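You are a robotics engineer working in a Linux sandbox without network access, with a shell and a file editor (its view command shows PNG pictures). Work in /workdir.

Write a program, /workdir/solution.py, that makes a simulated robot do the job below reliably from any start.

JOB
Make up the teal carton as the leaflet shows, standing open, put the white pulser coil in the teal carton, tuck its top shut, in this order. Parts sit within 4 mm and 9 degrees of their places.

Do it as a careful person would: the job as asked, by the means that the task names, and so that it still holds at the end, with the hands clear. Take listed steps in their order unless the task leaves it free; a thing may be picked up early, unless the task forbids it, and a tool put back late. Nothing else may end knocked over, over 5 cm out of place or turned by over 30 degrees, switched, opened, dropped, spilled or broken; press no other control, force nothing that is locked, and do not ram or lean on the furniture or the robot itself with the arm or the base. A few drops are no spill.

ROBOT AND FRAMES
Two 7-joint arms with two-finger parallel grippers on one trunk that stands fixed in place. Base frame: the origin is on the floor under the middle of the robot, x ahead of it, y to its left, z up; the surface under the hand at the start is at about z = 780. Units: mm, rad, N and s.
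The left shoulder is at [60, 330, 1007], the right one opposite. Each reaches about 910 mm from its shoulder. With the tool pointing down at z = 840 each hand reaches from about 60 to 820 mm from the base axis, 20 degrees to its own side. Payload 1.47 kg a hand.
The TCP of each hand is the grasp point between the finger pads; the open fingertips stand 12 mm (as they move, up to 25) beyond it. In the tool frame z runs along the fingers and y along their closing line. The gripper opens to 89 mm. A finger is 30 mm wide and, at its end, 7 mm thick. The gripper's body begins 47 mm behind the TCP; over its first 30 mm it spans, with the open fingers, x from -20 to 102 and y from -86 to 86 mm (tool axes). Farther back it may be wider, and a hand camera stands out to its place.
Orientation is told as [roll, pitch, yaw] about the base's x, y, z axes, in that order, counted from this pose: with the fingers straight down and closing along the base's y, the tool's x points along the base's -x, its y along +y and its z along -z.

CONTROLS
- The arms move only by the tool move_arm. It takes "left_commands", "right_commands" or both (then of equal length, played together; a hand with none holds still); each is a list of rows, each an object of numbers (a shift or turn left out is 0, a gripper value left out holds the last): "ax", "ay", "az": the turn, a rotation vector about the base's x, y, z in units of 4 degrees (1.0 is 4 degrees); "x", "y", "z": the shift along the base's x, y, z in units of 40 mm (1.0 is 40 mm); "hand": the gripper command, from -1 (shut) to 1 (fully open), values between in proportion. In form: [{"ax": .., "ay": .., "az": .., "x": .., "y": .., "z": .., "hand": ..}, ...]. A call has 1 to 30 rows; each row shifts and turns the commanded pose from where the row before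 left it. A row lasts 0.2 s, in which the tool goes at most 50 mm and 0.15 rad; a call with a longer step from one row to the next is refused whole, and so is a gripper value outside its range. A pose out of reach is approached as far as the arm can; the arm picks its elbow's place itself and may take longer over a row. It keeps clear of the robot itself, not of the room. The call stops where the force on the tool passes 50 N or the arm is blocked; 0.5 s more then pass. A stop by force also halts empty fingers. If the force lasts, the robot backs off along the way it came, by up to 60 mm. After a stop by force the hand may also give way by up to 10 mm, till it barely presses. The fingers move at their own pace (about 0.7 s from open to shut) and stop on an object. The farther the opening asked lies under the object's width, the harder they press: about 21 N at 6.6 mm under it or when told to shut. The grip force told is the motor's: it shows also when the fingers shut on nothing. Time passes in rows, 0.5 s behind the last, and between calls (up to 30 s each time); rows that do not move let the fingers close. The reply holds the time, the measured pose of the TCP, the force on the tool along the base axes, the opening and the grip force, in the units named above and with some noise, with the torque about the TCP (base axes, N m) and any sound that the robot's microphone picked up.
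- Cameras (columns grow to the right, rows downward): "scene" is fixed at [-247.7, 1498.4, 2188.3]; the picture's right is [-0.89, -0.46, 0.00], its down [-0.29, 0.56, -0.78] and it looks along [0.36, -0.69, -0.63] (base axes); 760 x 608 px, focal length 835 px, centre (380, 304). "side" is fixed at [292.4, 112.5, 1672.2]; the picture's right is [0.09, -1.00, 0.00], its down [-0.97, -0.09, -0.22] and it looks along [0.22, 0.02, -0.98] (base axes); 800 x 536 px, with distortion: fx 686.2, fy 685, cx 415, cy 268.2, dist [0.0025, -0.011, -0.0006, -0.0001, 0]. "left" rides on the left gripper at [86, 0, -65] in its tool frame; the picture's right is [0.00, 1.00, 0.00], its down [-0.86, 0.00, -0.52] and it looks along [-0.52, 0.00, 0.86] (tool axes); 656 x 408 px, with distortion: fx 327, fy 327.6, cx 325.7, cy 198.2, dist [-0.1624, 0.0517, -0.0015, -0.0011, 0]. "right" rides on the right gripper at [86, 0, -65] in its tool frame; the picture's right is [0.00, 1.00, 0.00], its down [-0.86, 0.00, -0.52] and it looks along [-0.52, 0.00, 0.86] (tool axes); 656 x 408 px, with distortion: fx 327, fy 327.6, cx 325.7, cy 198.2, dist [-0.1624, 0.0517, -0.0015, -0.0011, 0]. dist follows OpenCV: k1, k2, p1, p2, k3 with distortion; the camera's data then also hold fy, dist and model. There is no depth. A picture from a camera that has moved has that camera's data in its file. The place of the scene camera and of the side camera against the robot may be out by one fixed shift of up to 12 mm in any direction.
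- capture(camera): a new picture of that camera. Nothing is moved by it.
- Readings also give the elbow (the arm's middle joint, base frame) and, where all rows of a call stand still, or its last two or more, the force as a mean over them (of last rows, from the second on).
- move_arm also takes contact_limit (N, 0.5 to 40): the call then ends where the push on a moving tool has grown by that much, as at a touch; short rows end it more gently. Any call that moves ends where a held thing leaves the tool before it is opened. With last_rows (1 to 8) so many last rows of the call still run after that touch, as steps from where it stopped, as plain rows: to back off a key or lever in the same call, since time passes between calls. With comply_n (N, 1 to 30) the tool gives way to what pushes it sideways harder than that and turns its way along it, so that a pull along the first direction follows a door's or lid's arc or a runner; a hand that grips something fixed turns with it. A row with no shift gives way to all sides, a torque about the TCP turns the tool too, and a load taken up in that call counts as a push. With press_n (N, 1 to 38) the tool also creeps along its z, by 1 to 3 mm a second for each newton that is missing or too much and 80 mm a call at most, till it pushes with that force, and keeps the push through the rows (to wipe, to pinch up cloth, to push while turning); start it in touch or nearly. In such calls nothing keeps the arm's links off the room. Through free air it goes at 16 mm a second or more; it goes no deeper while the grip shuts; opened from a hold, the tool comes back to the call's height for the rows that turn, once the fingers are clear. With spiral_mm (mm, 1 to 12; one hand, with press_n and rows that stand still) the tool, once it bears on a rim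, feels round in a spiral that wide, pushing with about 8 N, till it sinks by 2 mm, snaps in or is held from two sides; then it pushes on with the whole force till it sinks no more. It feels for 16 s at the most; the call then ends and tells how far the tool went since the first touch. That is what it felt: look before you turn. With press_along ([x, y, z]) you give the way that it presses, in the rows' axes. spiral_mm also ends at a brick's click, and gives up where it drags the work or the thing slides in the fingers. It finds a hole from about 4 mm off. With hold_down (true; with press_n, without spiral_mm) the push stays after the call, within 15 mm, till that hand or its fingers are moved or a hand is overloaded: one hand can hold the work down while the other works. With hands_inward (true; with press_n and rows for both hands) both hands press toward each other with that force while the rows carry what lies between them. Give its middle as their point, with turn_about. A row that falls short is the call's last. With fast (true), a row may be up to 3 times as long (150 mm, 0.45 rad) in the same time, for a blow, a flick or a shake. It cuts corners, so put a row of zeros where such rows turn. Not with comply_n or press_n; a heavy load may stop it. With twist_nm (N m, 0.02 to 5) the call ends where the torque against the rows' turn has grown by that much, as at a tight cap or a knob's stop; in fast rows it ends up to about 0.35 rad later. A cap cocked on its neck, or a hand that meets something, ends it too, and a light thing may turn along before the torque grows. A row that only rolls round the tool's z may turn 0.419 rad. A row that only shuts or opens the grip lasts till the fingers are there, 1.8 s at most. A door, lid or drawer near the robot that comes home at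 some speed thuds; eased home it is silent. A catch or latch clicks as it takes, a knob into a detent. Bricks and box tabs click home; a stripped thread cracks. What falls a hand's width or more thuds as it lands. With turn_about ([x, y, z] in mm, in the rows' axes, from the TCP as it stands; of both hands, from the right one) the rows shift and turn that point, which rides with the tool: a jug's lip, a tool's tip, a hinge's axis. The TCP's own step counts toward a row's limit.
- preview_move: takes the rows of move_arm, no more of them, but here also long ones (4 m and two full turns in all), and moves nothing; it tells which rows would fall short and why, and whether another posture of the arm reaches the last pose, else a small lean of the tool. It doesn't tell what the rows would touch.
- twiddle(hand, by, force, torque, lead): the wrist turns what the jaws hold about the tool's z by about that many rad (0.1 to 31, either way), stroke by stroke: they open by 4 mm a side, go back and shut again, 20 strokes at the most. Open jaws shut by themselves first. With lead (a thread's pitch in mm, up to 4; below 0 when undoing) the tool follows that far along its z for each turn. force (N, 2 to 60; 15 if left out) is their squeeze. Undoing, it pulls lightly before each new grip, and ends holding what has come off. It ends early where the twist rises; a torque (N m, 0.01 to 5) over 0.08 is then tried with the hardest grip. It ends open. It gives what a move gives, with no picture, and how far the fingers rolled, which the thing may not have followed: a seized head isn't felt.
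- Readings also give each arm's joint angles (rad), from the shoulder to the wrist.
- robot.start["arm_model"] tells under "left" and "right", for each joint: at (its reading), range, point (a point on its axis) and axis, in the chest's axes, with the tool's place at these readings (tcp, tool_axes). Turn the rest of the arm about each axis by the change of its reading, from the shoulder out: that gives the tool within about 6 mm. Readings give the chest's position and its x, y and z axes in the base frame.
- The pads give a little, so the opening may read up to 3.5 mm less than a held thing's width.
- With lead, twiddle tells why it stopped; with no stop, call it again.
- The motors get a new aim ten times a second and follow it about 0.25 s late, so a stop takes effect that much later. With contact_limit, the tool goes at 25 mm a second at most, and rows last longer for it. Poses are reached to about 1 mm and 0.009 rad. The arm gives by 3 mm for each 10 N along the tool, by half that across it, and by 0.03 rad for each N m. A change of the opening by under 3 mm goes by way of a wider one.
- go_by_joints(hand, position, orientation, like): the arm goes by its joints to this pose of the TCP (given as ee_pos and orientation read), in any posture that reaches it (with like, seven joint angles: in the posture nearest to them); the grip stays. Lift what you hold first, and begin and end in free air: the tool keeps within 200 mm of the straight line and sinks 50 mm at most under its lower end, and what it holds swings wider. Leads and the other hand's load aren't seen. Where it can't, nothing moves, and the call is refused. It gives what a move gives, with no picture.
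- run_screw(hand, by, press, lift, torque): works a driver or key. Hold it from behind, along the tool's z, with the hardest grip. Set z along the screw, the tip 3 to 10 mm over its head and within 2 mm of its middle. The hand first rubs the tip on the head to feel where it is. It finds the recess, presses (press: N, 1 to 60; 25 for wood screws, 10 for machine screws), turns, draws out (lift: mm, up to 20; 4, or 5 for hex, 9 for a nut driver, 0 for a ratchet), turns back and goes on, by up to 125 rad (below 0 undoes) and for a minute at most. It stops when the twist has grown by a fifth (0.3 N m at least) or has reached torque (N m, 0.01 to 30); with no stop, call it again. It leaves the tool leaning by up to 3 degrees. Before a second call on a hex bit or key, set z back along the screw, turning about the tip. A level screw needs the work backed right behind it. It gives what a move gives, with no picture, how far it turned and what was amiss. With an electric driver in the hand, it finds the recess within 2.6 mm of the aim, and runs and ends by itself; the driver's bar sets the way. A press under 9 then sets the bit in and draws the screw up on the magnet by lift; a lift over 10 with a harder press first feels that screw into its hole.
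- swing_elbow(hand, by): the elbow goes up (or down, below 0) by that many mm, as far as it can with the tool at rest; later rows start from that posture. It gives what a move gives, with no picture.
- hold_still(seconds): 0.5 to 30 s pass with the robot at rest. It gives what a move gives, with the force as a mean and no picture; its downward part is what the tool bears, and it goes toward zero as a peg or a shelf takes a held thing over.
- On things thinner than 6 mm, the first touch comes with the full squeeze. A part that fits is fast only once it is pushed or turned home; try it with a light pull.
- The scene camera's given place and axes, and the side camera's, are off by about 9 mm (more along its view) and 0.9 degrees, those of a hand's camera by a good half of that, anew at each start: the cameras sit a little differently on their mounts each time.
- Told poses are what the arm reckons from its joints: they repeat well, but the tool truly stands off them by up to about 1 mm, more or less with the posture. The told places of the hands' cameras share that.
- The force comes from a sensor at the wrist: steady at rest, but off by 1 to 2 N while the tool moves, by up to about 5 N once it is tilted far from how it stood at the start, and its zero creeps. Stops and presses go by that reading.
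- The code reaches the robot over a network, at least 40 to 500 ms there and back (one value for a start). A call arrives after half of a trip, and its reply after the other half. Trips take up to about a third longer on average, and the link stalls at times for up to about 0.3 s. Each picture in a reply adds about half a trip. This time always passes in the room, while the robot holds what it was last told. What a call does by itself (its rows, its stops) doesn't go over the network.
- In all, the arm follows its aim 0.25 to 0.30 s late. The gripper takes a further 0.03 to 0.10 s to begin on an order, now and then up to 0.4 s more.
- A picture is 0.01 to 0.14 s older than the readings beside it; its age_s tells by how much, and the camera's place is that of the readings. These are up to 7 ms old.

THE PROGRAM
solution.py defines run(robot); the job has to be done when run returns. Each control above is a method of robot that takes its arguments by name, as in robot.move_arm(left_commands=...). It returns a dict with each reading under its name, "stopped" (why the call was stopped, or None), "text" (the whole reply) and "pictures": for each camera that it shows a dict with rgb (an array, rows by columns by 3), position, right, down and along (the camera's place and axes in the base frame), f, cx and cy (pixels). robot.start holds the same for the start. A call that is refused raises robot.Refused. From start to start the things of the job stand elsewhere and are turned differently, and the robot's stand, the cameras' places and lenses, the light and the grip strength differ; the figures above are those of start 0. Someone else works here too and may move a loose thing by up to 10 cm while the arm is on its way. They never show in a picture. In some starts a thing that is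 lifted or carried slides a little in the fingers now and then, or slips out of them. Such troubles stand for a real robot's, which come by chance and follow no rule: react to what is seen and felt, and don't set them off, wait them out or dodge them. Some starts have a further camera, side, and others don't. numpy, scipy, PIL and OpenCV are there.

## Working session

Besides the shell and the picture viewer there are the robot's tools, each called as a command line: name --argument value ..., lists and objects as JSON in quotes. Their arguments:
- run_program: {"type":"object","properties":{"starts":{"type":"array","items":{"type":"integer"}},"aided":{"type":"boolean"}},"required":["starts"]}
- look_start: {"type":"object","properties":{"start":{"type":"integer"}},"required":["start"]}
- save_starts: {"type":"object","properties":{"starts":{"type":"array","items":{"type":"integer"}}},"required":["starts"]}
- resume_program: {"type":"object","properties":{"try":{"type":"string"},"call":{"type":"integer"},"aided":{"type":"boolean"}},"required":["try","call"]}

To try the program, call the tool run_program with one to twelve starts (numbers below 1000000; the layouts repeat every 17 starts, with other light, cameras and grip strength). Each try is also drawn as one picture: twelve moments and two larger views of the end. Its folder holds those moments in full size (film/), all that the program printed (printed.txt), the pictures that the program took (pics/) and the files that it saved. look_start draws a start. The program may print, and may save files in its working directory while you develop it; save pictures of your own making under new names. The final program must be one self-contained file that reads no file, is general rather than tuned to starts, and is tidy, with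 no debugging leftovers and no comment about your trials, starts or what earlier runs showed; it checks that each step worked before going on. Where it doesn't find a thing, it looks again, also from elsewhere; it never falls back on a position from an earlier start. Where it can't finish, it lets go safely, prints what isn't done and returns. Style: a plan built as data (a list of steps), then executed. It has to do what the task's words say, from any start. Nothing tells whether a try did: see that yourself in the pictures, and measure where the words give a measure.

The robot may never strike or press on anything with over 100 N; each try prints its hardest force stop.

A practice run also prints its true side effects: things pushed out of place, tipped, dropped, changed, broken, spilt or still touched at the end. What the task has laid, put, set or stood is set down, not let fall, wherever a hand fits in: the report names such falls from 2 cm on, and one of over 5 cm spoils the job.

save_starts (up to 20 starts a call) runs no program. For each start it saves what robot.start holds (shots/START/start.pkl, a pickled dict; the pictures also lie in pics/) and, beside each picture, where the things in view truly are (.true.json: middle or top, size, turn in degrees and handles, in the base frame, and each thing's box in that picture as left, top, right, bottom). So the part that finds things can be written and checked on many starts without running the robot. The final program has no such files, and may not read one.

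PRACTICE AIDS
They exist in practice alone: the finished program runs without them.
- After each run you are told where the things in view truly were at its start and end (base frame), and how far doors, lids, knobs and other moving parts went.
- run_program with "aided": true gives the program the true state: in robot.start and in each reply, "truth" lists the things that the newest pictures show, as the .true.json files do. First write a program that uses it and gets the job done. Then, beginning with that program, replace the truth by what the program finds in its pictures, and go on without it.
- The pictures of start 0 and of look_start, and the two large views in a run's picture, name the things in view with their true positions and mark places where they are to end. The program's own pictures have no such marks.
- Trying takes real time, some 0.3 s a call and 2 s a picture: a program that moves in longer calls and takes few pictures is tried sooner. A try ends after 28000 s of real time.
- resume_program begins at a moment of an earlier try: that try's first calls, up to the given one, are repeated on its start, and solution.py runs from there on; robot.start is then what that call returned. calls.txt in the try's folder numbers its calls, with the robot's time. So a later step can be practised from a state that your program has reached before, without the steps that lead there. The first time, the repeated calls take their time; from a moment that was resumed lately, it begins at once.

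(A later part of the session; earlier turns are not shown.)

```bash
cd /workdir; mkdir -p v; cat > mont.py <<'E'
import sys,pickle,numpy as np,cv2
from PIL import Image
def mont(ims,cols):
    h=max(i.shape[0] for i in ims);w=max(i.shape[1] for i in ims)
    rows=(len(ims)+cols-1)//cols
    M=np.zeros((rows*h,cols*w,3),np.uint8)
    for k,i in enumerate(ims):
        M[(k//cols)*h:(k//cols)*h+i.shape[0],(k%cols)*w:(k%cols)*w+i.shape[1]]=i
    return M
E
python3 -c "
from mont import *
S=[pickle.load(open(f'shots/{i}/start.pkl','rb')) for i in range(17)]
ims=[]
for i,s in enumerate(S):
    im=cv2.resize(s['pictures']['side']['rgb'],None,fx=.6,fy=.6,interpolation=cv2.INTER_AREA).copy()
    cv2.putText(im,str(i),(5,20),0,.7,(255,255,0),2); ims.append(im)
    print(i,s['left_ee_pos'],s['right_ee_pos'],s['chest position'],list(s['pictures']))
Image.fromarray(mont(ims[:9],3)).save('v/a.png');Image.fromarray(mont(ims[9:],3)).save('v/b.png')
im=S[0]['pictures']['scene']['rgb'][180:400,200:420]
Image.fromarray(cv2.resize(im,None,fx=4.5,fy=4.5,interpolation=cv2.INTER_CUBIC)).save('v/c.png')
"
python3 -c "
import json,glob
for i in range(17):
    T={}
    for f in glob.glob(f'/workdir/shots/{i}/pics/*.true.json'):
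        for t in json.load(open(f))['things']:
            T[t['name']]=t
    print(i)
    for n,t in T.items():
        if 'box flap' in n or 'sealed' in n: continue
        t.pop('box',None); t.pop('moves',None)
        if n in('white pulser coil','teal carton','carton panel','top lid') or n not in ('top tuck','side panel'): print('   ',t)
"
```

```text
0 [414.5, 284.6, 1036.3] [459.4, -55.1, 1037.1] [-0.0, 0.1, 1007.1] ['scene', 'right', 'left', 'side']
1 [363.8, 146.5, 1092.2] [368.5, -134.0, 1127.9] [0.2, 0.1, 1006.8] ['scene', 'right', 'left', 'side']
2 [398.3, 236.3, 1037.2] [379.1, -99.4, 1092.2] [-0.0, 0.2, 1007.0] ['scene', 'right', 'left', 'side']
3 [355.2, 164.6, 1105.0] [381.2, -89.3, 1135.6] [0.0, 0.1, 1007.1] ['scene', 'right', 'left', 'side']
4 [407.3, 430.4, 1030.7] [386.0, -66.6, 1124.6] [-0.1, -0.0, 1006.8] ['scene', 'right', 'left', 'side']
5 [369.6, 278.2, 1089.0] [450.7, -105.2, 1053.0] [-0.1, 0.0, 1007.0] ['scene', 'right', 'left', 'side']
6 [428.1, 345.4, 1113.1] [461.0, -40.4, 1129.3] [0.1, 0.0, 1006.9] ['scene', 'right', 'left', 'side']
7 [412.6, 209.5, 1085.7] [370.8, -125.9, 1089.6] [-0.1, 0.1, 1007.0] ['scene', 'right', 'left', 'side']
8 [444.2, 129.0, 1032.9] [438.8, -253.9, 1043.9] [0.0, 0.2, 1006.9] ['scene', 'right', 'left', 'side']
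9 [472.7, 366.5, 1043.2] [462.2, -17.1, 1054.3] [-0.0, -0.1, 1007.1] ['scene', 'right', 'left', 'side']
10 [386.0, 254.3, 1108.8] [462.4, -22.7, 1127.4] [0.2, -0.0, 1007.0] ['scene', 'right', 'left', 'side']
11 [450.2, 456.5, 1027.0] [500.0, -24.5, 1060.7] [0.1, 0.1, 1006.9] ['scene', 'right', 'left', 'side']
12 [391.5, 245.9, 1072.2] [438.8, -146.8, 1055.1] [-0.2, 0.0, 1007.1] ['scene', 'right', 'left', 'side']
13 [388.9, 251.0, 1058.7] [509.9, -98.0, 1042.8] [0.1, -0.2, 1007.0] ['scene', 'right', 'left', 'side']
14 [415.4, 204.0, 1074.2] [375.2, -110.7, 1097.9] [-0.1, -0.1, 1007.1] ['scene', 'right', 'left', 'side']
15 [415.0, 204.6, 1064.7] [421.7, -191.6, 1065.8] [-0.1, -0.1, 1007.0] ['scene', 'right', 'left', 'side']
16 [421.0, 192.4, 1056.7] [372.4, -121.3, 1070.6] [0.1, 0.2, 1007.0] ['scene', 'right', 'left', 'side']
0
    {'name': 'white pulser coil', 'centre': [490.0, 47.0, 790.0], 'size': [38.0, 24.0, 20.0], 'yaw': -53.0, 'tilt': 0, 'foot_top_z': [780.0, 800.0]}
    {'name': 'teal carton', 'top': [603.0, 192.0, 819.0], 'size': [42.0, 42.0], 'yaw': -167.0}
    {'name': 'top lid', 'centre': [546.0, 245.0, 802.0], 'handles': [[543.0, 257.0, 801.0]], 'axis': [-0.97, -0.23, 0.0], 'pivot': [551.0, 224.0, 801.0], 'now': 0.0, 'shut_open': [90.0, 0.0]}
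    {'name': 'carton panel', 'centre': [556.0, 202.0, 802.0], 'axis': [0.23, -0.97, 0.0], 'pivot': [540.0, 175.0, 801.0], 'now': 6.0, 'shut_open': [0.0, 90.0]}
1
    {'name': 'white pulser coil', 'centre': [534.0, -44.0, 790.0], 'size': [38.0, 24.0, 20.0], 'yaw': 138.0, 'tilt': 0, 'foot_top_z': [780.0, 800.0]}
    {'name': 'teal carton', 'top': [547.0, 56.0, 819.0], 'size': [42.0, 42.0], 'yaw': -180.0}
    {'name': 'top lid', 'centre': [503.0, 121.0, 802.0], 'handles': [[503.0, 133.0, 801.0]], 'axis': [-1.0, -0.01, 0.0], 'pivot': [503.0, 99.0, 801.0], 'now': 0.0, 'shut_open': [90.0, 0.0]}
    {'name': 'carton panel', 'centre': [547.0, 77.0, 800.0], 'axis': [-0.01, 1.0, 0.0], 'pivot': [569.0, 54.0, 797.0], 'now': 6.0, 'shut_open': [0.0, 90.0]}
    {'name': 'bottom label-side dust flap', 'centre': [502.0, 44.0, 799.0], 'handles': [[503.0, 38.0, 799.0]], 'axis': [-0.99, -0.01, 0.1], 'pivot': [503.0, 55.0, 799.0], 'now': -0.0, 'shut_open': [90.0, 0.0]}
    {'name': 'top far-side dust flap', 'centre': [546.0, 109.0, 800.0], 'handles': [[547.0, 115.0, 799.0]], 'axis': [-0.99, -0.01, 0.1], 'pivot': [547.0, 98.0, 799.0], 'now': 0.0, 'shut_open': [90.0, 0.0]}
    {'name': 'blank rest', 'centre': [528.0, 77.0, 789.0], 'size': [44.0, 86.0, 19.0], 'yaw': -90.0, 'tilt': 0, 'foot_top_z': [780.0, 799.0]}
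    {'name': 'bottom far-side dust flap', 'centre': [549.0, 44.0, 799.0], 'handles': [[547.0, 38.0, 799.0]], 'axis': [0.99, 0.01, -0.1], 'pivot': [547.0, 55.0, 799.0], 'now': 0.0, 'shut_open': [90.0, 0.0]}
    {'name': 'bottom lid', 'centre': [547.0, 32.0, 796.0], 'handles': [[547.0, 20.0, 797.0]], 'axis': [-1.0, -0.01, 0.0], 'pivot': [547.0, 54.0, 797.0], 'now': -0.0, 'shut_open': [90.0, 0.0]}
    {'name': 'bottom tuck', 'centre': [548.0, 5.0, 796.0], 'handles': [[548.0, 1.0, 797.0]], 'axis': [-1.0, -0.01, 0.0], 'pivot': [548.0, 11.0, 797.0], 'now': -0.0, 'shut_open': [90.0, 0.0]}
2
    {'name': 'white pulser coil', 'centre': [539.0, -125.0, 790.0], 'size': [38.0, 24.0, 20.0], 'yaw': 17.0, 'tilt': 0, 'foot_top_z': [780.0, 800.0]}
    {'name': 'teal carton', 'top': [524.0, 102.0, 819.0], 'size': [42.0, 42.0], 'yaw': 158.0}
    {'name': 'top lid', 'centre': [508.0, 179.0, 802.0], 'handles': [[512.0, 190.0, 801.0]], 'axis': [-0.93, 0.37, 0.0], 'pivot': [500.0, 158.0, 801.0], 'now': 0.0, 'shut_open': [90.0, 0.0]}
    {'name': 'carton panel', 'centre': [532.0, 121.0, 800.0], 'axis': [0.37, 0.93, 0.0], 'pivot': [544.0, 92.0, 797.0], 'now': 6.0, 'shut_open': [0.0, 90.0]}
    {'name': 'bottom label-side dust flap', 'centre': [478.0, 108.0, 799.0], 'handles': [[477.0, 102.0, 799.0]], 'axis': [-0.92, 0.37, 0.1], 'pivot': [483.0, 117.0, 799.0], 'now': -0.0, 'shut_open': [90.0, 0.0]}
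    {'name': 'top far-side dust flap', 'centre': [543.0, 151.0, 800.0], 'handles': [[546.0, 157.0, 799.0]], 'axis': [-0.92, 0.37, 0.1], 'pivot': [540.0, 141.0, 799.0], 'now': 0.0, 'shut_open': [90.0, 0.0]}
    {'name': 'blank rest', 'centre': [514.0, 128.0, 789.0], 'size': [44.0, 86.0, 19.0], 'yaw': -112.0, 'tilt': 0, 'foot_top_z': [780.0, 799.0]}
    {'name': 'bottom far-side dust flap', 'centre': [521.0, 91.0, 799.0], 'handles': [[518.0, 85.0, 799.0]], 'axis': [0.92, -0.37, -0.1], 'pivot': [524.0, 101.0, 799.0], 'now': 0.0, 'shut_open': [90.0, 0.0]}
    {'name': 'bottom lid', 'centre': [515.0, 80.0, 796.0], 'handles': [[511.0, 68.0, 797.0]], 'axis': [-0.93, 0.37, 0.0], 'pivot': [524.0, 100.0, 797.0], 'now': -0.0, 'shut_open': [90.0, 0.0]}
    {'name': 'bottom tuck', 'centre': [505.0, 54.0, 796.0], 'handles': [[504.0, 51.0, 797.0]], 'axis': [-0.93, 0.37, 0.0], 'pivot': [508.0, 60.0, 797.0], 'now': -0.0, 'shut_open': [90.0, 0.0]}
3
    {'name': 'white pulser coil', 'centre': [549.0, -71.0, 790.0], 'size': [38.0, 24.0, 20.0], 'yaw': -19.0, 'tilt': 0, 'foot_top_z': [780.0, 800.0]}
    {'name': 'teal carton', 'top': [588.0, 74.0, 819.0], 'size': [42.0, 42.0], 'yaw': -153.0}
    {'name': 'top lid', 'centre': [520.0, 113.0, 802.0], 'handles': [[514.0, 124.0, 801.0]], 'axis': [-0.89, -0.45, 0.0], 'pivot': [530.0, 93.0, 801.0], 'now': 0.0, 'shut_open': [90.0, 0.0]}
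    {'name': 'carton panel', 'centre': [579.0, 93.0, 800.0], 'axis': [-0.45, 0.89, 0.0], 'pivot': [609.0, 83.0, 797.0], 'now': 6.0, 'shut_open': [0.0, 90.0]}
    {'name': 'top far-side dust flap', 'centre': [563.0, 121.0, 800.0], 'handles': [[562.0, 127.0, 799.0]], 'axis': [-0.89, -0.45, 0.1], 'pivot': [569.0, 112.0, 799.0], 'now': 0.0, 'shut_open': [90.0, 0.0]}
    {'name': 'bottom label-side dust flap', 'centre': [553.0, 43.0, 799.0], 'handles': [[557.0, 39.0, 799.0]], 'axis': [-0.89, -0.45, 0.1], 'pivot': [549.0, 54.0, 799.0], 'now': -0.0, 'shut_open': [90.0, 0.0]}
    {'name': 'blank rest', 'centre': [562.0, 84.0, 789.0], 'size': [44.0, 86.0, 19.0], 'yaw': -63.0, 'tilt': 0, 'foot_top_z': [780.0, 799.0]}
    {'name': 'bottom far-side dust flap', 'centre': [594.0, 64.0, 799.0], 'handles': [[596.0, 59.0, 799.0]], 'axis': [0.89, 0.45, -0.1], 'pivot': [589.0, 74.0, 799.0], 'now': 0.0, 'shut_open': [90.0, 0.0]}
4
    {'name': 'white pulser coil', 'centre': [533.0, 124.0, 790.0], 'size': [38.0, 24.0, 20.0], 'yaw': 102.0, 'tilt': 0, 'foot_top_z': [780.0, 800.0]}
    {'name': 'teal carton', 'top': [558.0, 196.0, 819.0], 'size': [42.0, 42.0], 'yaw': 175.0}
    {'name': 'top lid', 'centre': [521.0, 265.0, 802.0], 'handles': [[522.0, 277.0, 801.0]], 'axis': [-1.0, 0.09, 0.0], 'pivot': [519.0, 243.0, 801.0], 'now': 0.0, 'shut_open': [90.0, 0.0]}
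    {'name': 'carton panel', 'centre': [561.0, 217.0, 800.0], 'axis': [0.09, 1.0, 0.0], 'pivot': [580.0, 192.0, 797.0], 'now': 6.0, 'shut_open': [0.0, 90.0]}
    {'name': 'top far-side dust flap', 'centre': [562.0, 249.0, 800.0], 'handles': [[564.0, 255.0, 799.0]], 'axis': [-0.99, 0.09, 0.1], 'pivot': [562.0, 238.0, 799.0], 'now': 0.0, 'shut_open': [90.0, 0.0]}
    {'name': 'bottom label-side dust flap', 'centre': [513.0, 189.0, 799.0], 'handles': [[513.0, 183.0, 799.0]], 'axis': [-0.99, 0.09, 0.1], 'pivot': [515.0, 199.0, 799.0], 'now': -0.0, 'shut_open': [90.0, 0.0]}
    {'name': 'blank rest', 'centre': [541.0, 219.0, 789.0], 'size': [44.0, 86.0, 19.0], 'yaw': -95.0, 'tilt': 0, 'foot_top_z': [780.0, 799.0]}
5
    {'name': 'white pulser coil', 'centre': [491.0, 32.0, 790.0], 'size': [38.0, 24.0, 20.0], 'yaw': 44.0, 'tilt': 0, 'foot_top_z': [780.0, 800.0]}
    {'name': 'teal carton', 'top': [547.0, 83.0, 819.0], 'size': [42.0, 42.0], 'yaw': -178.0}
    {'name': 'bottom tuck', 'centre': [548.0, 32.0, 796.0], 'handles': [[548.0, 28.0, 797.0]], 'axis': [-1.0, -0.03, 0.0], 'pivot': [548.0, 38.0, 797.0], 'now': -0.0, 'shut_open': [90.0, 0.0]}
    {'name': 'bottom label-side dust flap', 'centre': [502.0, 70.0, 799.0], 'handles': [[503.0, 64.0, 799.0]], 'axis': [-0.99, -0.03, 0.1], 'pivot': [503.0, 81.0, 799.0], 'now': -0.0, 'shut_open': [90.0, 0.0]}
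    {'name': 'bottom lid', 'centre': [547.0, 59.0, 796.0], 'handles': [[548.0, 47.0, 797.0]], 'axis': [-1.0, -0.03, 0.0], 'pivot': [547.0, 81.0, 797.0], 'now': -0.0, 'shut_open': [90.0, 0.0]}
    {'name': 'bottom far-side dust flap', 'centre': [548.0, 72.0, 799.0], 'handles': [[547.0, 66.0, 799.0]], 'axis': [0.99, 0.03, -0.1], 'pivot': [547.0, 82.0, 799.0], 'now': 0.0, 'shut_open': [90.0, 0.0]}
    {'name': 'carton panel', 'centre': [546.0, 104.0, 800.0], 'axis': [-0.03, 1.0, 0.0], 'pivot': [569.0, 82.0, 797.0], 'now': 6.0, 'shut_open': [0.0, 90.0]}
    {'name': 'top lid', 'centre': [501.0, 147.0, 802.0], 'handles': [[501.0, 159.0, 801.0]], 'axis': [-1.0, -0.03, 0.0], 'pivot': [502.0, 125.0, 801.0], 'now': 0.0, 'shut_open': [90.0, 0.0]}
6
    {'name': 'white pulser coil', 'centre': [583.0, 18.0, 790.0], 'size': [38.0, 24.0, 20.0], 'yaw': 40.0, 'tilt': 0, 'foot_top_z': [780.0, 800.0]}
    {'name': 'teal carton', 'top': [516.0, 143.0, 819.0], 'size': [42.0, 42.0], 'yaw': 150.0}
    {'name': 'top lid', 'centre': [510.0, 221.0, 802.0], 'handles': [[516.0, 232.0, 801.0]], 'axis': [-0.87, 0.5, 0.0], 'pivot': [499.0, 202.0, 801.0], 'now': 0.0, 'shut_open': [90.0, 0.0]}
    {'name': 'carton panel', 'centre': [488.0, 183.0, 802.0], 'axis': [-0.5, -0.87, 0.0], 'pivot': [458.0, 174.0, 801.0], 'now': 6.0, 'shut_open': [0.0, 90.0]}
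    {'name': 'bottom tuck', 'centre': [490.0, 98.0, 796.0], 'handles': [[488.0, 95.0, 797.0]], 'axis': [-0.87, 0.5, 0.0], 'pivot': [493.0, 104.0, 797.0], 'now': -0.0, 'shut_open': [90.0, 0.0]}
    {'name': 'top far-side dust flap', 'centre': [541.0, 189.0, 800.0], 'handles': [[545.0, 194.0, 799.0]], 'axis': [-0.86, 0.5, 0.1], 'pivot': [537.0, 179.0, 799.0], 'now': 0.0, 'shut_open': [90.0, 0.0]}
    {'name': 'bottom label-side dust flap', 'centre': [471.0, 155.0, 799.0], 'handles': [[469.0, 149.0, 799.0]], 'axis': [-0.86, 0.5, 0.1], 'pivot': [477.0, 164.0, 799.0], 'now': -0.0, 'shut_open': [90.0, 0.0]}
    {'name': 'bottom lid', 'centre': [504.0, 122.0, 796.0], 'handles': [[498.0, 111.0, 797.0]], 'axis': [-0.87, 0.5, 0.0], 'pivot': [515.0, 141.0, 797.0], 'now': -0.0, 'shut_open': [90.0, 0.0]}
    {'name': 'bottom far-side dust flap', 'centre': [511.0, 132.0, 799.0], 'handles': [[507.0, 127.0, 799.0]], 'axis': [0.86, -0.5, -0.1], 'pivot': [515.0, 142.0, 799.0], 'now': 0.0, 'shut_open': [90.0, 0.0]}
7
    {'name': 'white pulser coil', 'centre': [592.0, -78.0, 790.0], 'size': [38.0, 24.0, 20.0], 'yaw': 136.0, 'tilt': 0, 'foot_top_z': [780.0, 800.0]}
    {'name': 'teal carton', 'top': [508.0, 138.0, 819.0], 'size': [42.0, 42.0], 'yaw': -113.0}
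    {'name': 'top far-side dust flap', 'centre': [459.0, 157.0, 800.0], 'handles': [[454.0, 161.0, 799.0]], 'axis': [-0.38, -0.92, 0.1], 'pivot': [469.0, 154.0, 799.0], 'now': 0.0, 'shut_open': [90.0, 0.0]}
    {'name': 'top lid', 'centre': [431.0, 123.0, 802.0], 'handles': [[420.0, 127.0, 801.0]], 'axis': [-0.39, -0.92, 0.0], 'pivot': [451.0, 114.0, 801.0], 'now': 0.0, 'shut_open': [90.0, 0.0]}
    {'name': 'carton panel', 'centre': [472.0, 105.0, 802.0], 'axis': [0.92, -0.39, 0.0], 'pivot': [484.0, 76.0, 801.0], 'now': 6.0, 'shut_open': [0.0, 90.0]}
    {'name': 'bottom far-side dust flap', 'centre': [519.0, 134.0, 799.0], 'handles': [[524.0, 131.0, 799.0]], 'axis': [0.38, 0.92, -0.1], 'pivot': [509.0, 138.0, 799.0], 'now': 0.0, 'shut_open': [90.0, 0.0]}
    {'name': 'blank rest', 'centre': [482.0, 128.0, 789.0], 'size': [44.0, 86.0, 19.0], 'yaw': -23.0, 'tilt': 0, 'foot_top_z': [780.0, 799.0]}
    {'name': 'bottom lid', 'centre': [530.0, 129.0, 796.0], 'handles': [[542.0, 124.0, 797.0]], 'axis': [-0.39, -0.92, 0.0], 'pivot': [510.0, 137.0, 797.0], 'now': -0.0, 'shut_open': [90.0, 0.0]}
    {'name': 'bottom label-side dust flap', 'centre': [502.0, 92.0, 799.0], 'handles': [[507.0, 90.0, 799.0]], 'axis': [-0.38, -0.92, 0.1], 'pivot': [492.0, 97.0, 799.0], 'now': -0.0, 'shut_open': [90.0, 0.0]}
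    {'name': 'bottom tuck', 'centre': [556.0, 118.0, 796.0], 'handles': [[559.0, 116.0, 797.0]], 'axis': [-0.39, -0.92, 0.0], 'pivot': [549.0, 120.0, 797.0], 'now': -0.0, 'shut_open': [90.0, 0.0]}
    {'name': 'carton leaflet', 'centre': [753.0, 154.0, 913.0], 'size': [420.0, 193.0, 265.0], 'yaw': -47.0, 'tilt': 0, 'foot_top_z': [780.0, 1045.0]}
8
    {'name': 'white pulser coil', 'centre': [598.0, -93.0, 790.0], 'size': [38.0, 24.0, 20.0], 'yaw': -67.0, 'tilt': 0, 'foot_top_z': [780.0, 800.0]}
    {'name': 'teal carton', 'top': [558.0, -6.0, 819.0], 'size': [42.0, 42.0], 'yaw': 156.0}
    {'name': 'top lid', 'centre': [544.0, 72.0, 802.0], 'handles': [[549.0, 83.0, 801.0]], 'axis': [-0.91, 0.4, 0.0], 'pivot': [535.0, 51.0, 801.0], 'now': 0.0, 'shut_open': [90.0, 0.0]}
    {'name': 'carton panel', 'centre': [566.0, 13.0, 800.0], 'axis': [0.4, 0.91, 0.0], 'pivot': [577.0, -16.0, 797.0], 'now': 6.0, 'shut_open': [0.0, 90.0]}
    {'name': 'bottom label-side dust flap', 'centre': [512.0, 2.0, 799.0], 'handles': [[510.0, -4.0, 799.0]], 'axis': [-0.91, 0.4, 0.1], 'pivot': [517.0, 11.0, 799.0], 'now': -0.0, 'shut_open': [90.0, 0.0]}
    {'name': 'top far-side dust flap', 'centre': [578.0, 43.0, 800.0], 'handles': [[582.0, 48.0, 799.0]], 'axis': [-0.91, 0.4, 0.1], 'pivot': [575.0, 33.0, 799.0], 'now': 0.0, 'shut_open': [90.0, 0.0]}
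9
    {'name': 'white pulser coil', 'centre': [530.0, 56.0, 790.0], 'size': [38.0, 24.0, 20.0], 'yaw': 94.0, 'tilt': 0, 'foot_top_z': [780.0, 800.0]}
    {'name': 'teal carton', 'top': [571.0, 212.0, 819.0], 'size': [42.0, 42.0], 'yaw': 171.0}
    {'name': 'top lid', 'centre': [538.0, 283.0, 802.0], 'handles': [[540.0, 296.0, 801.0]], 'axis': [-0.99, 0.16, 0.0], 'pivot': [534.0, 262.0, 801.0], 'now': 0.0, 'shut_open': [90.0, 0.0]}
    {'name': 'carton panel', 'centre': [574.0, 233.0, 800.0], 'axis': [0.16, 0.99, 0.0], 'pivot': [592.0, 207.0, 797.0], 'now': 6.0, 'shut_open': [0.0, 90.0]}
    {'name': 'top far-side dust flap', 'centre': [578.0, 265.0, 800.0], 'handles': [[580.0, 270.0, 799.0]], 'axis': [-0.98, 0.16, 0.1], 'pivot': [577.0, 254.0, 799.0], 'now': 0.0, 'shut_open': [90.0, 0.0]}
    {'name': 'bottom label-side dust flap', 'centre': [524.0, 208.0, 799.0], 'handles': [[525.0, 202.0, 799.0]], 'axis': [-0.98, 0.16, 0.1], 'pivot': [527.0, 218.0, 799.0], 'now': -0.0, 'shut_open': [90.0, 0.0]}
    {'name': 'blank rest', 'centre': [555.0, 236.0, 789.0], 'size': [44.0, 86.0, 19.0], 'yaw': -99.0, 'tilt': 0, 'foot_top_z': [780.0, 799.0]}
    {'name': 'bottom far-side dust flap', 'centre': [570.0, 200.0, 799.0], 'handles': [[568.0, 195.0, 799.0]], 'axis': [0.98, -0.16, -0.1], 'pivot': [571.0, 211.0, 799.0], 'now': 0.0, 'shut_open': [90.0, 0.0]}
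    {'name': 'bottom lid', 'centre': [567.0, 189.0, 796.0], 'handles': [[565.0, 176.0, 797.0]], 'axis': [-0.99, 0.16, 0.0], 'pivot': [570.0, 210.0, 797.0], 'now': -0.0, 'shut_open': [90.0, 0.0]}
10
    {'name': 'white pulser coil', 'centre': [540.0, 52.0, 790.0], 'size': [38.0, 24.0, 20.0], 'yaw': 23.0, 'tilt': 0, 'foot_top_z': [780.0, 800.0]}
    {'name': 'teal carton', 'top': [554.0, 163.0, 819.0], 'size': [42.0, 42.0], 'yaw': 170.0}
    {'name': 'top lid', 'centre': [522.0, 235.0, 802.0], 'handles': [[525.0, 247.0, 801.0]], 'axis': [-0.98, 0.18, 0.0], 'pivot': [518.0, 213.0, 801.0], 'now': 0.0, 'shut_open': [90.0, 0.0]}
    {'name': 'carton panel', 'centre': [558.0, 183.0, 800.0], 'axis': [0.18, 0.98, 0.0], 'pivot': [575.0, 157.0, 797.0], 'now': 6.0, 'shut_open': [0.0, 90.0]}
    {'name': 'bottom label-side dust flap', 'centre': [507.0, 160.0, 799.0], 'handles': [[507.0, 154.0, 799.0]], 'axis': [-0.98, 0.18, 0.1], 'pivot': [510.0, 170.0, 799.0], 'now': -0.0, 'shut_open': [90.0, 0.0]}
    {'name': 'top far-side dust flap', 'centre': [562.0, 215.0, 800.0], 'handles': [[564.0, 221.0, 799.0]], 'axis': [-0.98, 0.18, 0.1], 'pivot': [561.0, 204.0, 799.0], 'now': 0.0, 'shut_open': [90.0, 0.0]}
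    {'name': 'blank rest', 'centre': [539.0, 187.0, 789.0], 'size': [44.0, 86.0, 19.0], 'yaw': -100.0, 'tilt': 0, 'foot_top_z': [780.0, 799.0]}
    {'name': 'bottom far-side dust flap', 'centre': [553.0, 151.0, 799.0], 'handles': [[551.0, 146.0, 799.0]], 'axis': [0.98, -0.18, -0.1], 'pivot': [554.0, 162.0, 799.0], 'now': 0.0, 'shut_open': [90.0, 0.0]}
    {'name': 'bottom tuck', 'centre': [544.0, 112.0, 796.0], 'handles': [[544.0, 109.0, 797.0]], 'axis': [-0.98, 0.18, 0.0], 'pivot': [545.0, 119.0, 797.0], 'now': -0.0, 'shut_open': [90.0, 0.0]}
    {'name': 'bottom lid', 'centre': [549.0, 140.0, 796.0], 'handles': [[547.0, 127.0, 797.0]], 'axis': [-0.98, 0.18, 0.0], 'pivot': [553.0, 161.0, 797.0], 'now': -0.0, 'shut_open': [90.0, 0.0]}
11
    {'name': 'white pulser coil', 'centre': [555.0, 56.0, 790.0], 'size': [38.0, 24.0, 20.0], 'yaw': -36.0, 'tilt': 0, 'foot_top_z': [780.0, 800.0]}
    {'name': 'teal carton', 'top': [545.0, 194.0, 819.0], 'size': [42.0, 42.0], 'yaw': 148.0}
    {'name': 'top lid', 'centre': [542.0, 273.0, 802.0], 'handles': [[548.0, 283.0, 801.0]], 'axis': [-0.85, 0.53, 0.0], 'pivot': [530.0, 254.0, 801.0], 'now': 0.0, 'shut_open': [90.0, 0.0]}
    {'name': 'carton leaflet', 'centre': [738.0, 54.0, 913.0], 'size': [420.0, 193.0, 265.0], 'yaw': -88.0, 'tilt': 0, 'foot_top_z': [780.0, 1045.0]}
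    {'name': 'bottom tuck', 'centre': [518.0, 150.0, 796.0], 'handles': [[516.0, 147.0, 797.0]], 'axis': [-0.85, 0.53, 0.0], 'pivot': [521.0, 156.0, 797.0], 'now': -0.0, 'shut_open': [90.0, 0.0]}
    {'name': 'carton panel', 'centre': [519.0, 235.0, 802.0], 'axis': [-0.53, -0.85, 0.0], 'pivot': [488.0, 227.0, 801.0], 'now': 6.0, 'shut_open': [0.0, 90.0]}
    {'name': 'bottom lid', 'centre': [532.0, 174.0, 796.0], 'handles': [[526.0, 163.0, 797.0]], 'axis': [-0.85, 0.53, 0.0], 'pivot': [544.0, 193.0, 797.0], 'now': -0.0, 'shut_open': [90.0, 0.0]}
12
    {'name': 'white pulser coil', 'centre': [489.0, -49.0, 790.0], 'size': [38.0, 24.0, 20.0], 'yaw': 49.0, 'tilt': 0, 'foot_top_z': [780.0, 800.0]}
    {'name': 'teal carton', 'top': [577.0, 66.0, 819.0], 'size': [42.0, 42.0], 'yaw': -156.0}
    {'name': 'top lid', 'centre': [511.0, 107.0, 802.0], 'handles': [[505.0, 118.0, 801.0]], 'axis': [-0.91, -0.41, 0.0], 'pivot': [520.0, 87.0, 801.0], 'now': 0.0, 'shut_open': [90.0, 0.0]}
    {'name': 'bottom label-side dust flap', 'centre': [541.0, 36.0, 799.0], 'handles': [[545.0, 31.0, 799.0]], 'axis': [-0.91, -0.41, 0.1], 'pivot': [538.0, 47.0, 799.0], 'now': -0.0, 'shut_open': [90.0, 0.0]}
    {'name': 'carton panel', 'centre': [529.0, 66.0, 802.0], 'axis': [0.41, -0.91, 0.0], 'pivot': [518.0, 37.0, 801.0], 'now': 6.0, 'shut_open': [0.0, 90.0]}
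    {'name': 'top far-side dust flap', 'centre': [555.0, 113.0, 800.0], 'handles': [[553.0, 119.0, 799.0]], 'axis': [-0.91, -0.41, 0.1], 'pivot': [560.0, 104.0, 799.0], 'now': 0.0, 'shut_open': [90.0, 0.0]}
    {'name': 'bottom tuck', 'centre': [599.0, 19.0, 796.0], 'handles': [[600.0, 15.0, 797.0]], 'axis': [-0.91, -0.41, 0.0], 'pivot': [596.0, 25.0, 797.0], 'now': -0.0, 'shut_open': [90.0, 0.0]}
    {'name': 'bottom lid', 'centre': [587.0, 44.0, 796.0], 'handles': [[592.0, 33.0, 797.0]], 'axis': [-0.91, -0.41, 0.0], 'pivot': [578.0, 64.0, 797.0], 'now': -0.0, 'shut_open': [90.0, 0.0]}
13
    {'name': 'white pulser coil', 'centre': [581.0, 37.0, 790.0], 'size': [38.0, 24.0, 20.0], 'yaw': -74.0, 'tilt': 0, 'foot_top_z': [780.0, 800.0]}
    {'name': 'teal carton', 'top': [557.0, 170.0, 819.0], 'size': [42.0, 42.0], 'yaw': 151.0}
    {'name': 'carton panel', 'centre': [528.0, 209.0, 802.0], 'axis': [-0.48, -0.88, 0.0], 'pivot': [498.0, 199.0, 801.0], 'now': 6.0, 'shut_open': [0.0, 90.0]}
    {'name': 'bottom label-side dust flap', 'centre': [511.0, 181.0, 799.0], 'handles': [[510.0, 175.0, 799.0]], 'axis': [-0.87, 0.48, 0.1], 'pivot': [518.0, 190.0, 799.0], 'now': -0.0, 'shut_open': [90.0, 0.0]}
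    {'name': 'top lid', 'centre': [549.0, 248.0, 802.0], 'handles': [[555.0, 259.0, 801.0]], 'axis': [-0.88, 0.48, 0.0], 'pivot': [539.0, 228.0, 801.0], 'now': 0.0, 'shut_open': [90.0, 0.0]}
14
    {'name': 'white pulser coil', 'centre': [573.0, -77.0, 790.0], 'size': [38.0, 24.0, 20.0], 'yaw': 130.0, 'tilt': 0, 'foot_top_z': [780.0, 800.0]}
    {'name': 'teal carton', 'top': [600.0, 33.0, 819.0], 'size': [42.0, 42.0], 'yaw': -166.0}
    {'name': 'top lid', 'centre': [542.0, 86.0, 802.0], 'handles': [[540.0, 98.0, 801.0]], 'axis': [-0.97, -0.24, 0.0], 'pivot': [548.0, 65.0, 801.0], 'now': 0.0, 'shut_open': [90.0, 0.0]}
    {'name': 'top far-side dust flap', 'centre': [587.0, 84.0, 800.0], 'handles': [[587.0, 90.0, 799.0]], 'axis': [-0.97, -0.24, 0.1], 'pivot': [591.0, 74.0, 799.0], 'now': 0.0, 'shut_open': [90.0, 0.0]}
    {'name': 'carton panel', 'centre': [596.0, 53.0, 800.0], 'axis': [-0.24, 0.97, 0.0], 'pivot': [622.0, 36.0, 797.0], 'now': 6.0, 'shut_open': [0.0, 90.0]}
    {'name': 'bottom label-side dust flap', 'centre': [559.0, 11.0, 799.0], 'handles': [[562.0, 5.0, 799.0]], 'axis': [-0.97, -0.24, 0.1], 'pivot': [558.0, 22.0, 799.0], 'now': -0.0, 'shut_open': [90.0, 0.0]}
    {'name': 'blank rest', 'centre': [577.0, 48.0, 789.0], 'size': [44.0, 86.0, 19.0], 'yaw': -76.0, 'tilt': 0, 'foot_top_z': [780.0, 799.0]}
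    {'name': 'bottom far-side dust flap', 'centre': [604.0, 22.0, 799.0], 'handles': [[605.0, 16.0, 799.0]], 'axis': [0.97, 0.24, -0.1], 'pivot': [601.0, 32.0, 799.0], 'now': 0.0, 'shut_open': [90.0, 0.0]}
    {'name': 'bottom lid', 'centre': [606.0, 10.0, 796.0], 'handles': [[609.0, -2.0, 797.0]], 'axis': [-0.97, -0.24, 0.0], 'pivot': [601.0, 31.0, 797.0], 'now': -0.0, 'shut_open': [90.0, 0.0]}
    {'name': 'bottom tuck', 'centre': [613.0, -17.0, 796.0], 'handles': [[613.0, -21.0, 797.0]], 'axis': [-0.97, -0.24, 0.0], 'pivot': [611.0, -11.0, 797.0], 'now': -0.0, 'shut_open': [90.0, 0.0]}
15
    {'name': 'white pulser coil', 'centre': [536.0, -62.0, 790.0], 'size': [38.0, 24.0, 20.0], 'yaw': -153.0, 'tilt': 0, 'foot_top_z': [780.0, 800.0]}
    {'name': 'teal carton', 'top': [548.0, 51.0, 819.0], 'size': [42.0, 42.0], 'yaw': 171.0}
    {'name': 'top lid', 'centre': [515.0, 122.0, 802.0], 'handles': [[516.0, 135.0, 801.0]], 'axis': [-0.99, 0.15, 0.0], 'pivot': [511.0, 101.0, 801.0], 'now': 0.0, 'shut_open': [90.0, 0.0]}
    {'name': 'carton panel', 'centre': [551.0, 72.0, 800.0], 'axis': [0.15, 0.99, 0.0], 'pivot': [569.0, 46.0, 797.0], 'now': 6.0, 'shut_open': [0.0, 90.0]}
    {'name': 'top far-side dust flap', 'centre': [555.0, 104.0, 800.0], 'handles': [[557.0, 110.0, 799.0]], 'axis': [-0.98, 0.15, 0.1], 'pivot': [554.0, 93.0, 799.0], 'now': 0.0, 'shut_open': [90.0, 0.0]}
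    {'name': 'bottom label-side dust flap', 'centre': [502.0, 47.0, 799.0], 'handles': [[502.0, 40.0, 799.0]], 'axis': [-0.98, 0.15, 0.1], 'pivot': [504.0, 57.0, 799.0], 'now': -0.0, 'shut_open': [90.0, 0.0]}
16
    {'name': 'white pulser coil', 'centre': [517.0, -164.0, 790.0], 'size': [38.0, 24.0, 20.0], 'yaw': -111.0, 'tilt': 0, 'foot_top_z': [780.0, 800.0]}
    {'name': 'teal carton', 'top': [557.0, 48.0, 819.0], 'size': [42.0, 42.0], 'yaw': -168.0}
    {'name': 'top lid', 'centre': [501.0, 103.0, 802.0], 'handles': [[498.0, 115.0, 801.0]], 'axis': [-0.98, -0.21, 0.0], 'pivot': [505.0, 81.0, 801.0], 'now': 0.0, 'shut_open': [90.0, 0.0]}
    {'name': 'top far-side dust flap', 'centre': [545.0, 100.0, 800.0], 'handles': [[545.0, 106.0, 799.0]], 'axis': [-0.97, -0.2, 0.1], 'pivot': [548.0, 89.0, 799.0], 'now': 0.0, 'shut_open': [90.0, 0.0]}
    {'name': 'carton panel', 'centre': [553.0, 68.0, 800.0], 'axis': [-0.21, 0.98, 0.0], 'pivot': [579.0, 51.0, 797.0], 'now': 6.0, 'shut_open': [0.0, 90.0]}
    {'name': 'bottom label-side dust flap', 'centre': [515.0, 27.0, 799.0], 'handles': [[518.0, 22.0, 799.0]], 'axis': [-0.97, -0.2, 0.1], 'pivot': [514.0, 38.0, 799.0], 'now': -0.0, 'shut_open': [90.0, 0.0]}
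    {'name': 'blank rest', 'centre': [534.0, 64.0, 789.0], 'size': [44.0, 86.0, 19.0], 'yaw': -78.0, 'tilt': 0, 'foot_top_z': [780.0, 799.0]}
    {'name': 'bottom far-side dust flap', 'centre': [561.0, 37.0, 799.0], 'handles': [[561.0, 31.0, 799.0]], 'axis': [0.97, 0.2, -0.1], 'pivot': [557.0, 47.0, 799.0], 'now': 0.0, 'shut_open': [90.0, 0.0]}
    {'name': 'bottom lid', 'centre': [562.0, 25.0, 796.0], 'handles': [[565.0, 13.0, 797.0]], 'axis': [-0.98, -0.21, 0.0], 'pivot': [557.0, 46.0, 797.0], 'now': -0.0, 'shut_open': [90.0, 0.0]}
    {'name': 'bottom tuck', 'centre': [568.0, -2.0, 796.0], 'handles': [[568.0, -6.0, 797.0]], 'axis': [-0.98, -0.21, 0.0], 'pivot': [566.0, 4.0, 797.0], 'now': -0.0, 'shut_open': [90.0, 0.0]}
```

View /workdir/v/a.png

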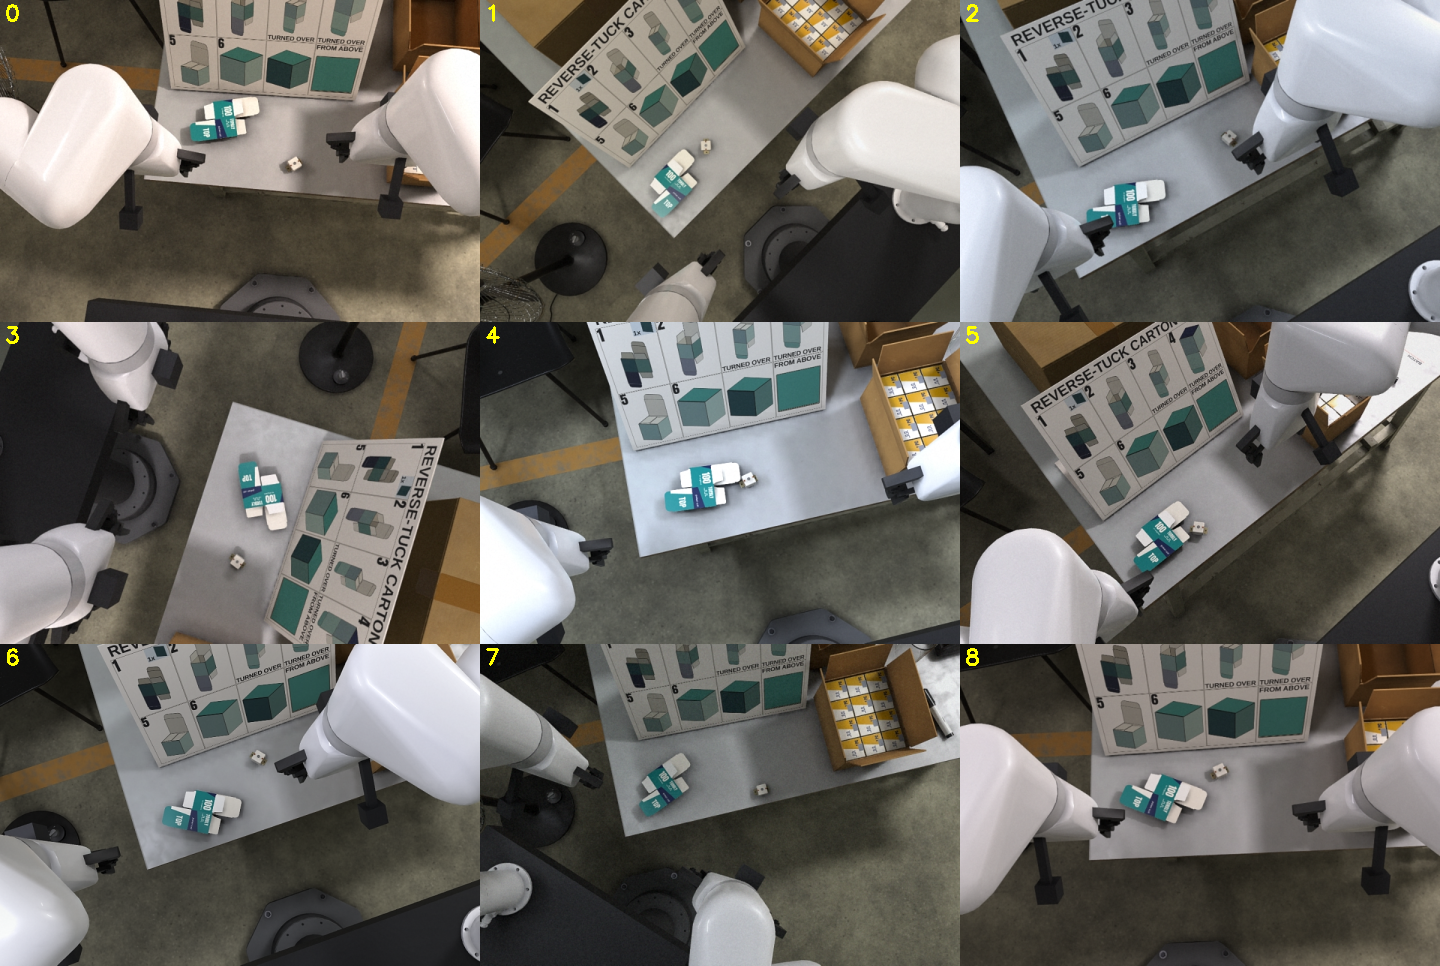

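View /workdir/v/c.png

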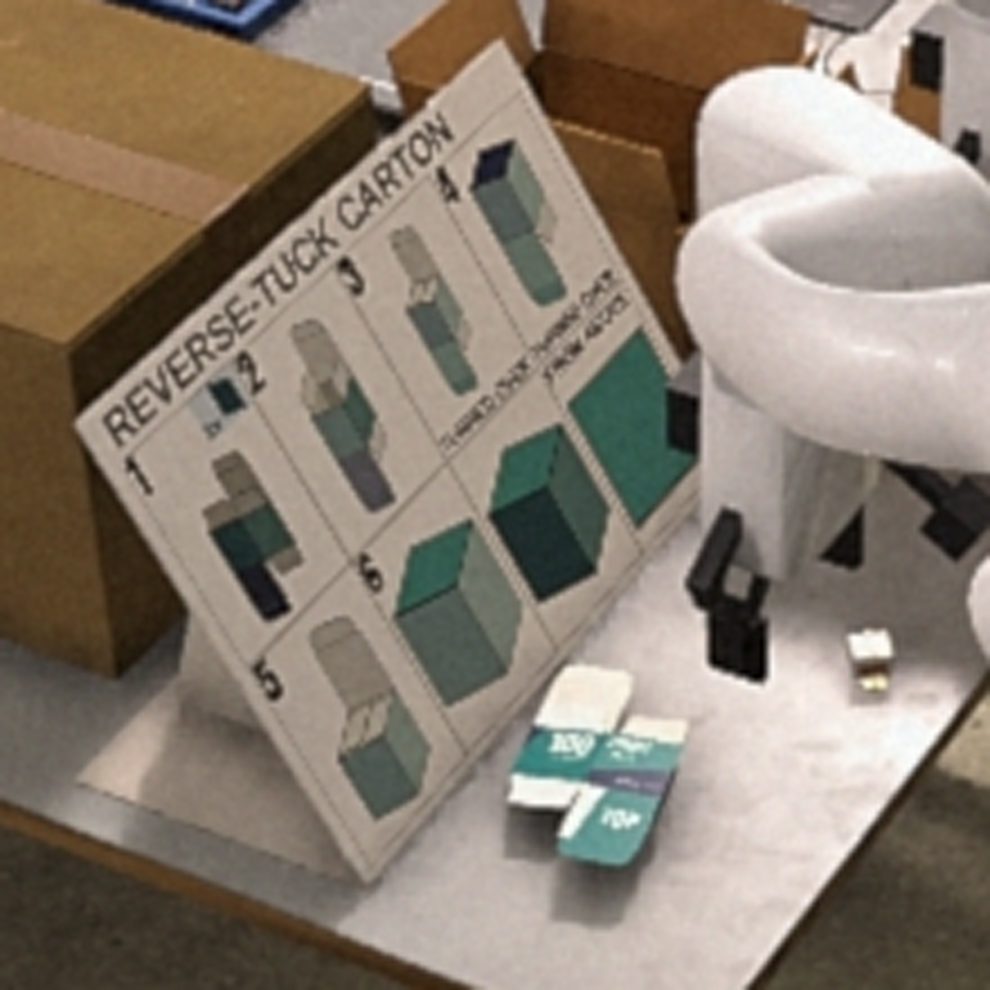

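```bash
cd /workdir; cat > lib.py <<'E'
import numpy as np, cv2, time
from scipy.spatial.transform import Rotation as Rot
R0=np.diag([-1.,1.,-1.])
def unit(v):
    v=np.asarray(v,float); return v/np.linalg.norm(v)
def rot(axis,deg): return Rot.from_rotvec(unit(axis)*np.radians(deg)).as_matrix()
def pose(R,p):
    T=np.eye(4);T[:3,:3]=R;T[:3,3]=p;return T
def rpy(r,p,y): return Rot.from_euler('xyz',[r,p,y],degrees=True).as_matrix()@R0
def frame(z,x=None,y=None):
    z=unit(z)
    if x is not None:
        x=np.asarray(x,float);x=unit(x-z*(x@z));y=np.cross(z,x)
    else:
        y=np.asarray(y,float);y=unit(y-z*(y@z));x=np.cross(y,z)
    return np.column_stack([x,y,z])
class Bot:
    def __init__(s,robot):
        s.r=robot;s.last=robot.start;s.n=0
        s.cmd={h:s.meas(h) for h in('left','right')}
    def meas(s,h):
        return pose(Rot.from_euler('xyz',s.last[h+'_orientation']).as_matrix()@R0,s.last[h+'_ee_pos'])
    def rows(s,T0,Ts,step=40,turn=0.13,hand=None):
        out=[]
        for T in Ts:
            d=T[:3,3]-T0[:3,3];w=Rot.from_matrix(T[:3,:3]@T0[:3,:3].T).as_rotvec()
            n=max(1,int(np.ceil(max(np.linalg.norm(d)/step,np.linalg.norm(w)/turn))))
            a=np.degrees(w)/4/n;b=d/40/n
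            for i in range(n):
                r=dict(x=float(b[0]),y=float(b[1]),z=float(b[2]),ax=float(a[0]),ay=float(a[1]),az=float(a[2]))
                if hand is not None:r['hand']=hand
                out.append(r)
            T0=T
        return out
    def go(s,h,Ts,step=40,turn=0.13,hand=None,**kw):
        if not isinstance(Ts,list):Ts=[Ts]
        rows=s.rows(s.cmd[h],Ts,step,turn,hand)
        for i in range(0,len(rows),30):
            s.last=s.r.move_arm(**{h+'_commands':rows[i:i+30]},**kw)
            if s.last['stopped']:
                print('STOP',h,s.last['stopped']);s.cmd[h]=s.meas(h);return s.last
        s.cmd[h]=Ts[-1].copy()
        e=np.linalg.norm(s.meas(h)[:3,3]-Ts[-1][:3,3])
        if e>3:print('off',h,round(e,1),s.last['text'][-300:])
        return s.last
    def grip(s,h,gap):
        s.last=s.r.move_arm(**{h+'_commands':[{'hand':float(np.clip(gap/89*2-1,-1,1))}]});return s.last
    def cap(s,c):
        r=s.r.capture(camera=c);return r
    def show(s,h,tag=''):
        L=s.last;print(tag,h,'t',L['clock'],'pos',L[h+'_ee_pos'],'F',L[h+'_contact_force'],'gap',L[h+'_finger_gap'],'gf',L[h+'_grip_force'])
def look(target,direction,dist,xhint):
    """tool pose whose camera looks along direction at target"""
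    a=unit(direction);d=-np.asarray(xhint,float);d=unit(d-a*(d@a));r=np.cross(d,a)
    Ct=np.column_stack([[0,1,0],[-.8573,0,-.5147],[-.5147,0,.8573]])
    R=np.column_stack([r,d,a])@Ct.T
    R=Rot.from_matrix(R).as_matrix()
    return pose(R,np.asarray(target)-a*dist-R@np.array([86,0,-65.]))
E
cat > exp.py <<'E'
def run(robot):
    b=Bot(robot)
    print([m for m in dir(robot) if not m.startswith('_')])
    c=np.array([525,77,800.])
    b.go('right',pose(rpy(0,0,0),[400,-250,1100]))
    r=b.go('left',look(c,[0.25,0,-1],170,[-1,0,0]));print(r['text']);print(r.keys(),list(r['pictures']))
    r=b.cap('left');print(r['text']);print(r.keys())
    b.go('left',look(c,[0.75,0,-1],140,[-1,0,0]));b.cap('left')
    b.go('left',pose(rpy(0,0,0),[470,77,1000]))
    b.go('left',look([730,0,910],[1,0,-.6],300,[0,0,-1]));b.cap('left');b.show('left')
    b.go('left',pose(rpy(0,0,0),[470,200,1000]))
    b.go('left',pose(rpy(0,0,-90),[500,200,900]))
    b.go('left',pose(rpy(0,0,-90),[500,160,845]));b.cap('left');b.show('left')
    b.go('left',pose(rpy(0,0,-90),[400,250,1000]))
    b.go('right',pose(rpy(0,0,0),[530,-44,1000]))
    b.go('right',pose(rpy(0,0,0),[530,-44,850]));b.cap('right')
    b.go('right',pose(rpy(0,0,90),[520,-44,900]))
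    b.go('right',pose(rpy(0,0,90),[520,-10,850]));b.cap('right')
E
cat > mk.sh <<'E'
#!/bin/bash
cat "$@" > /workdir/solution.py
E
chmod +x mk.sh; ./mk.sh lib.py exp.py
```

```text
(no output)
```

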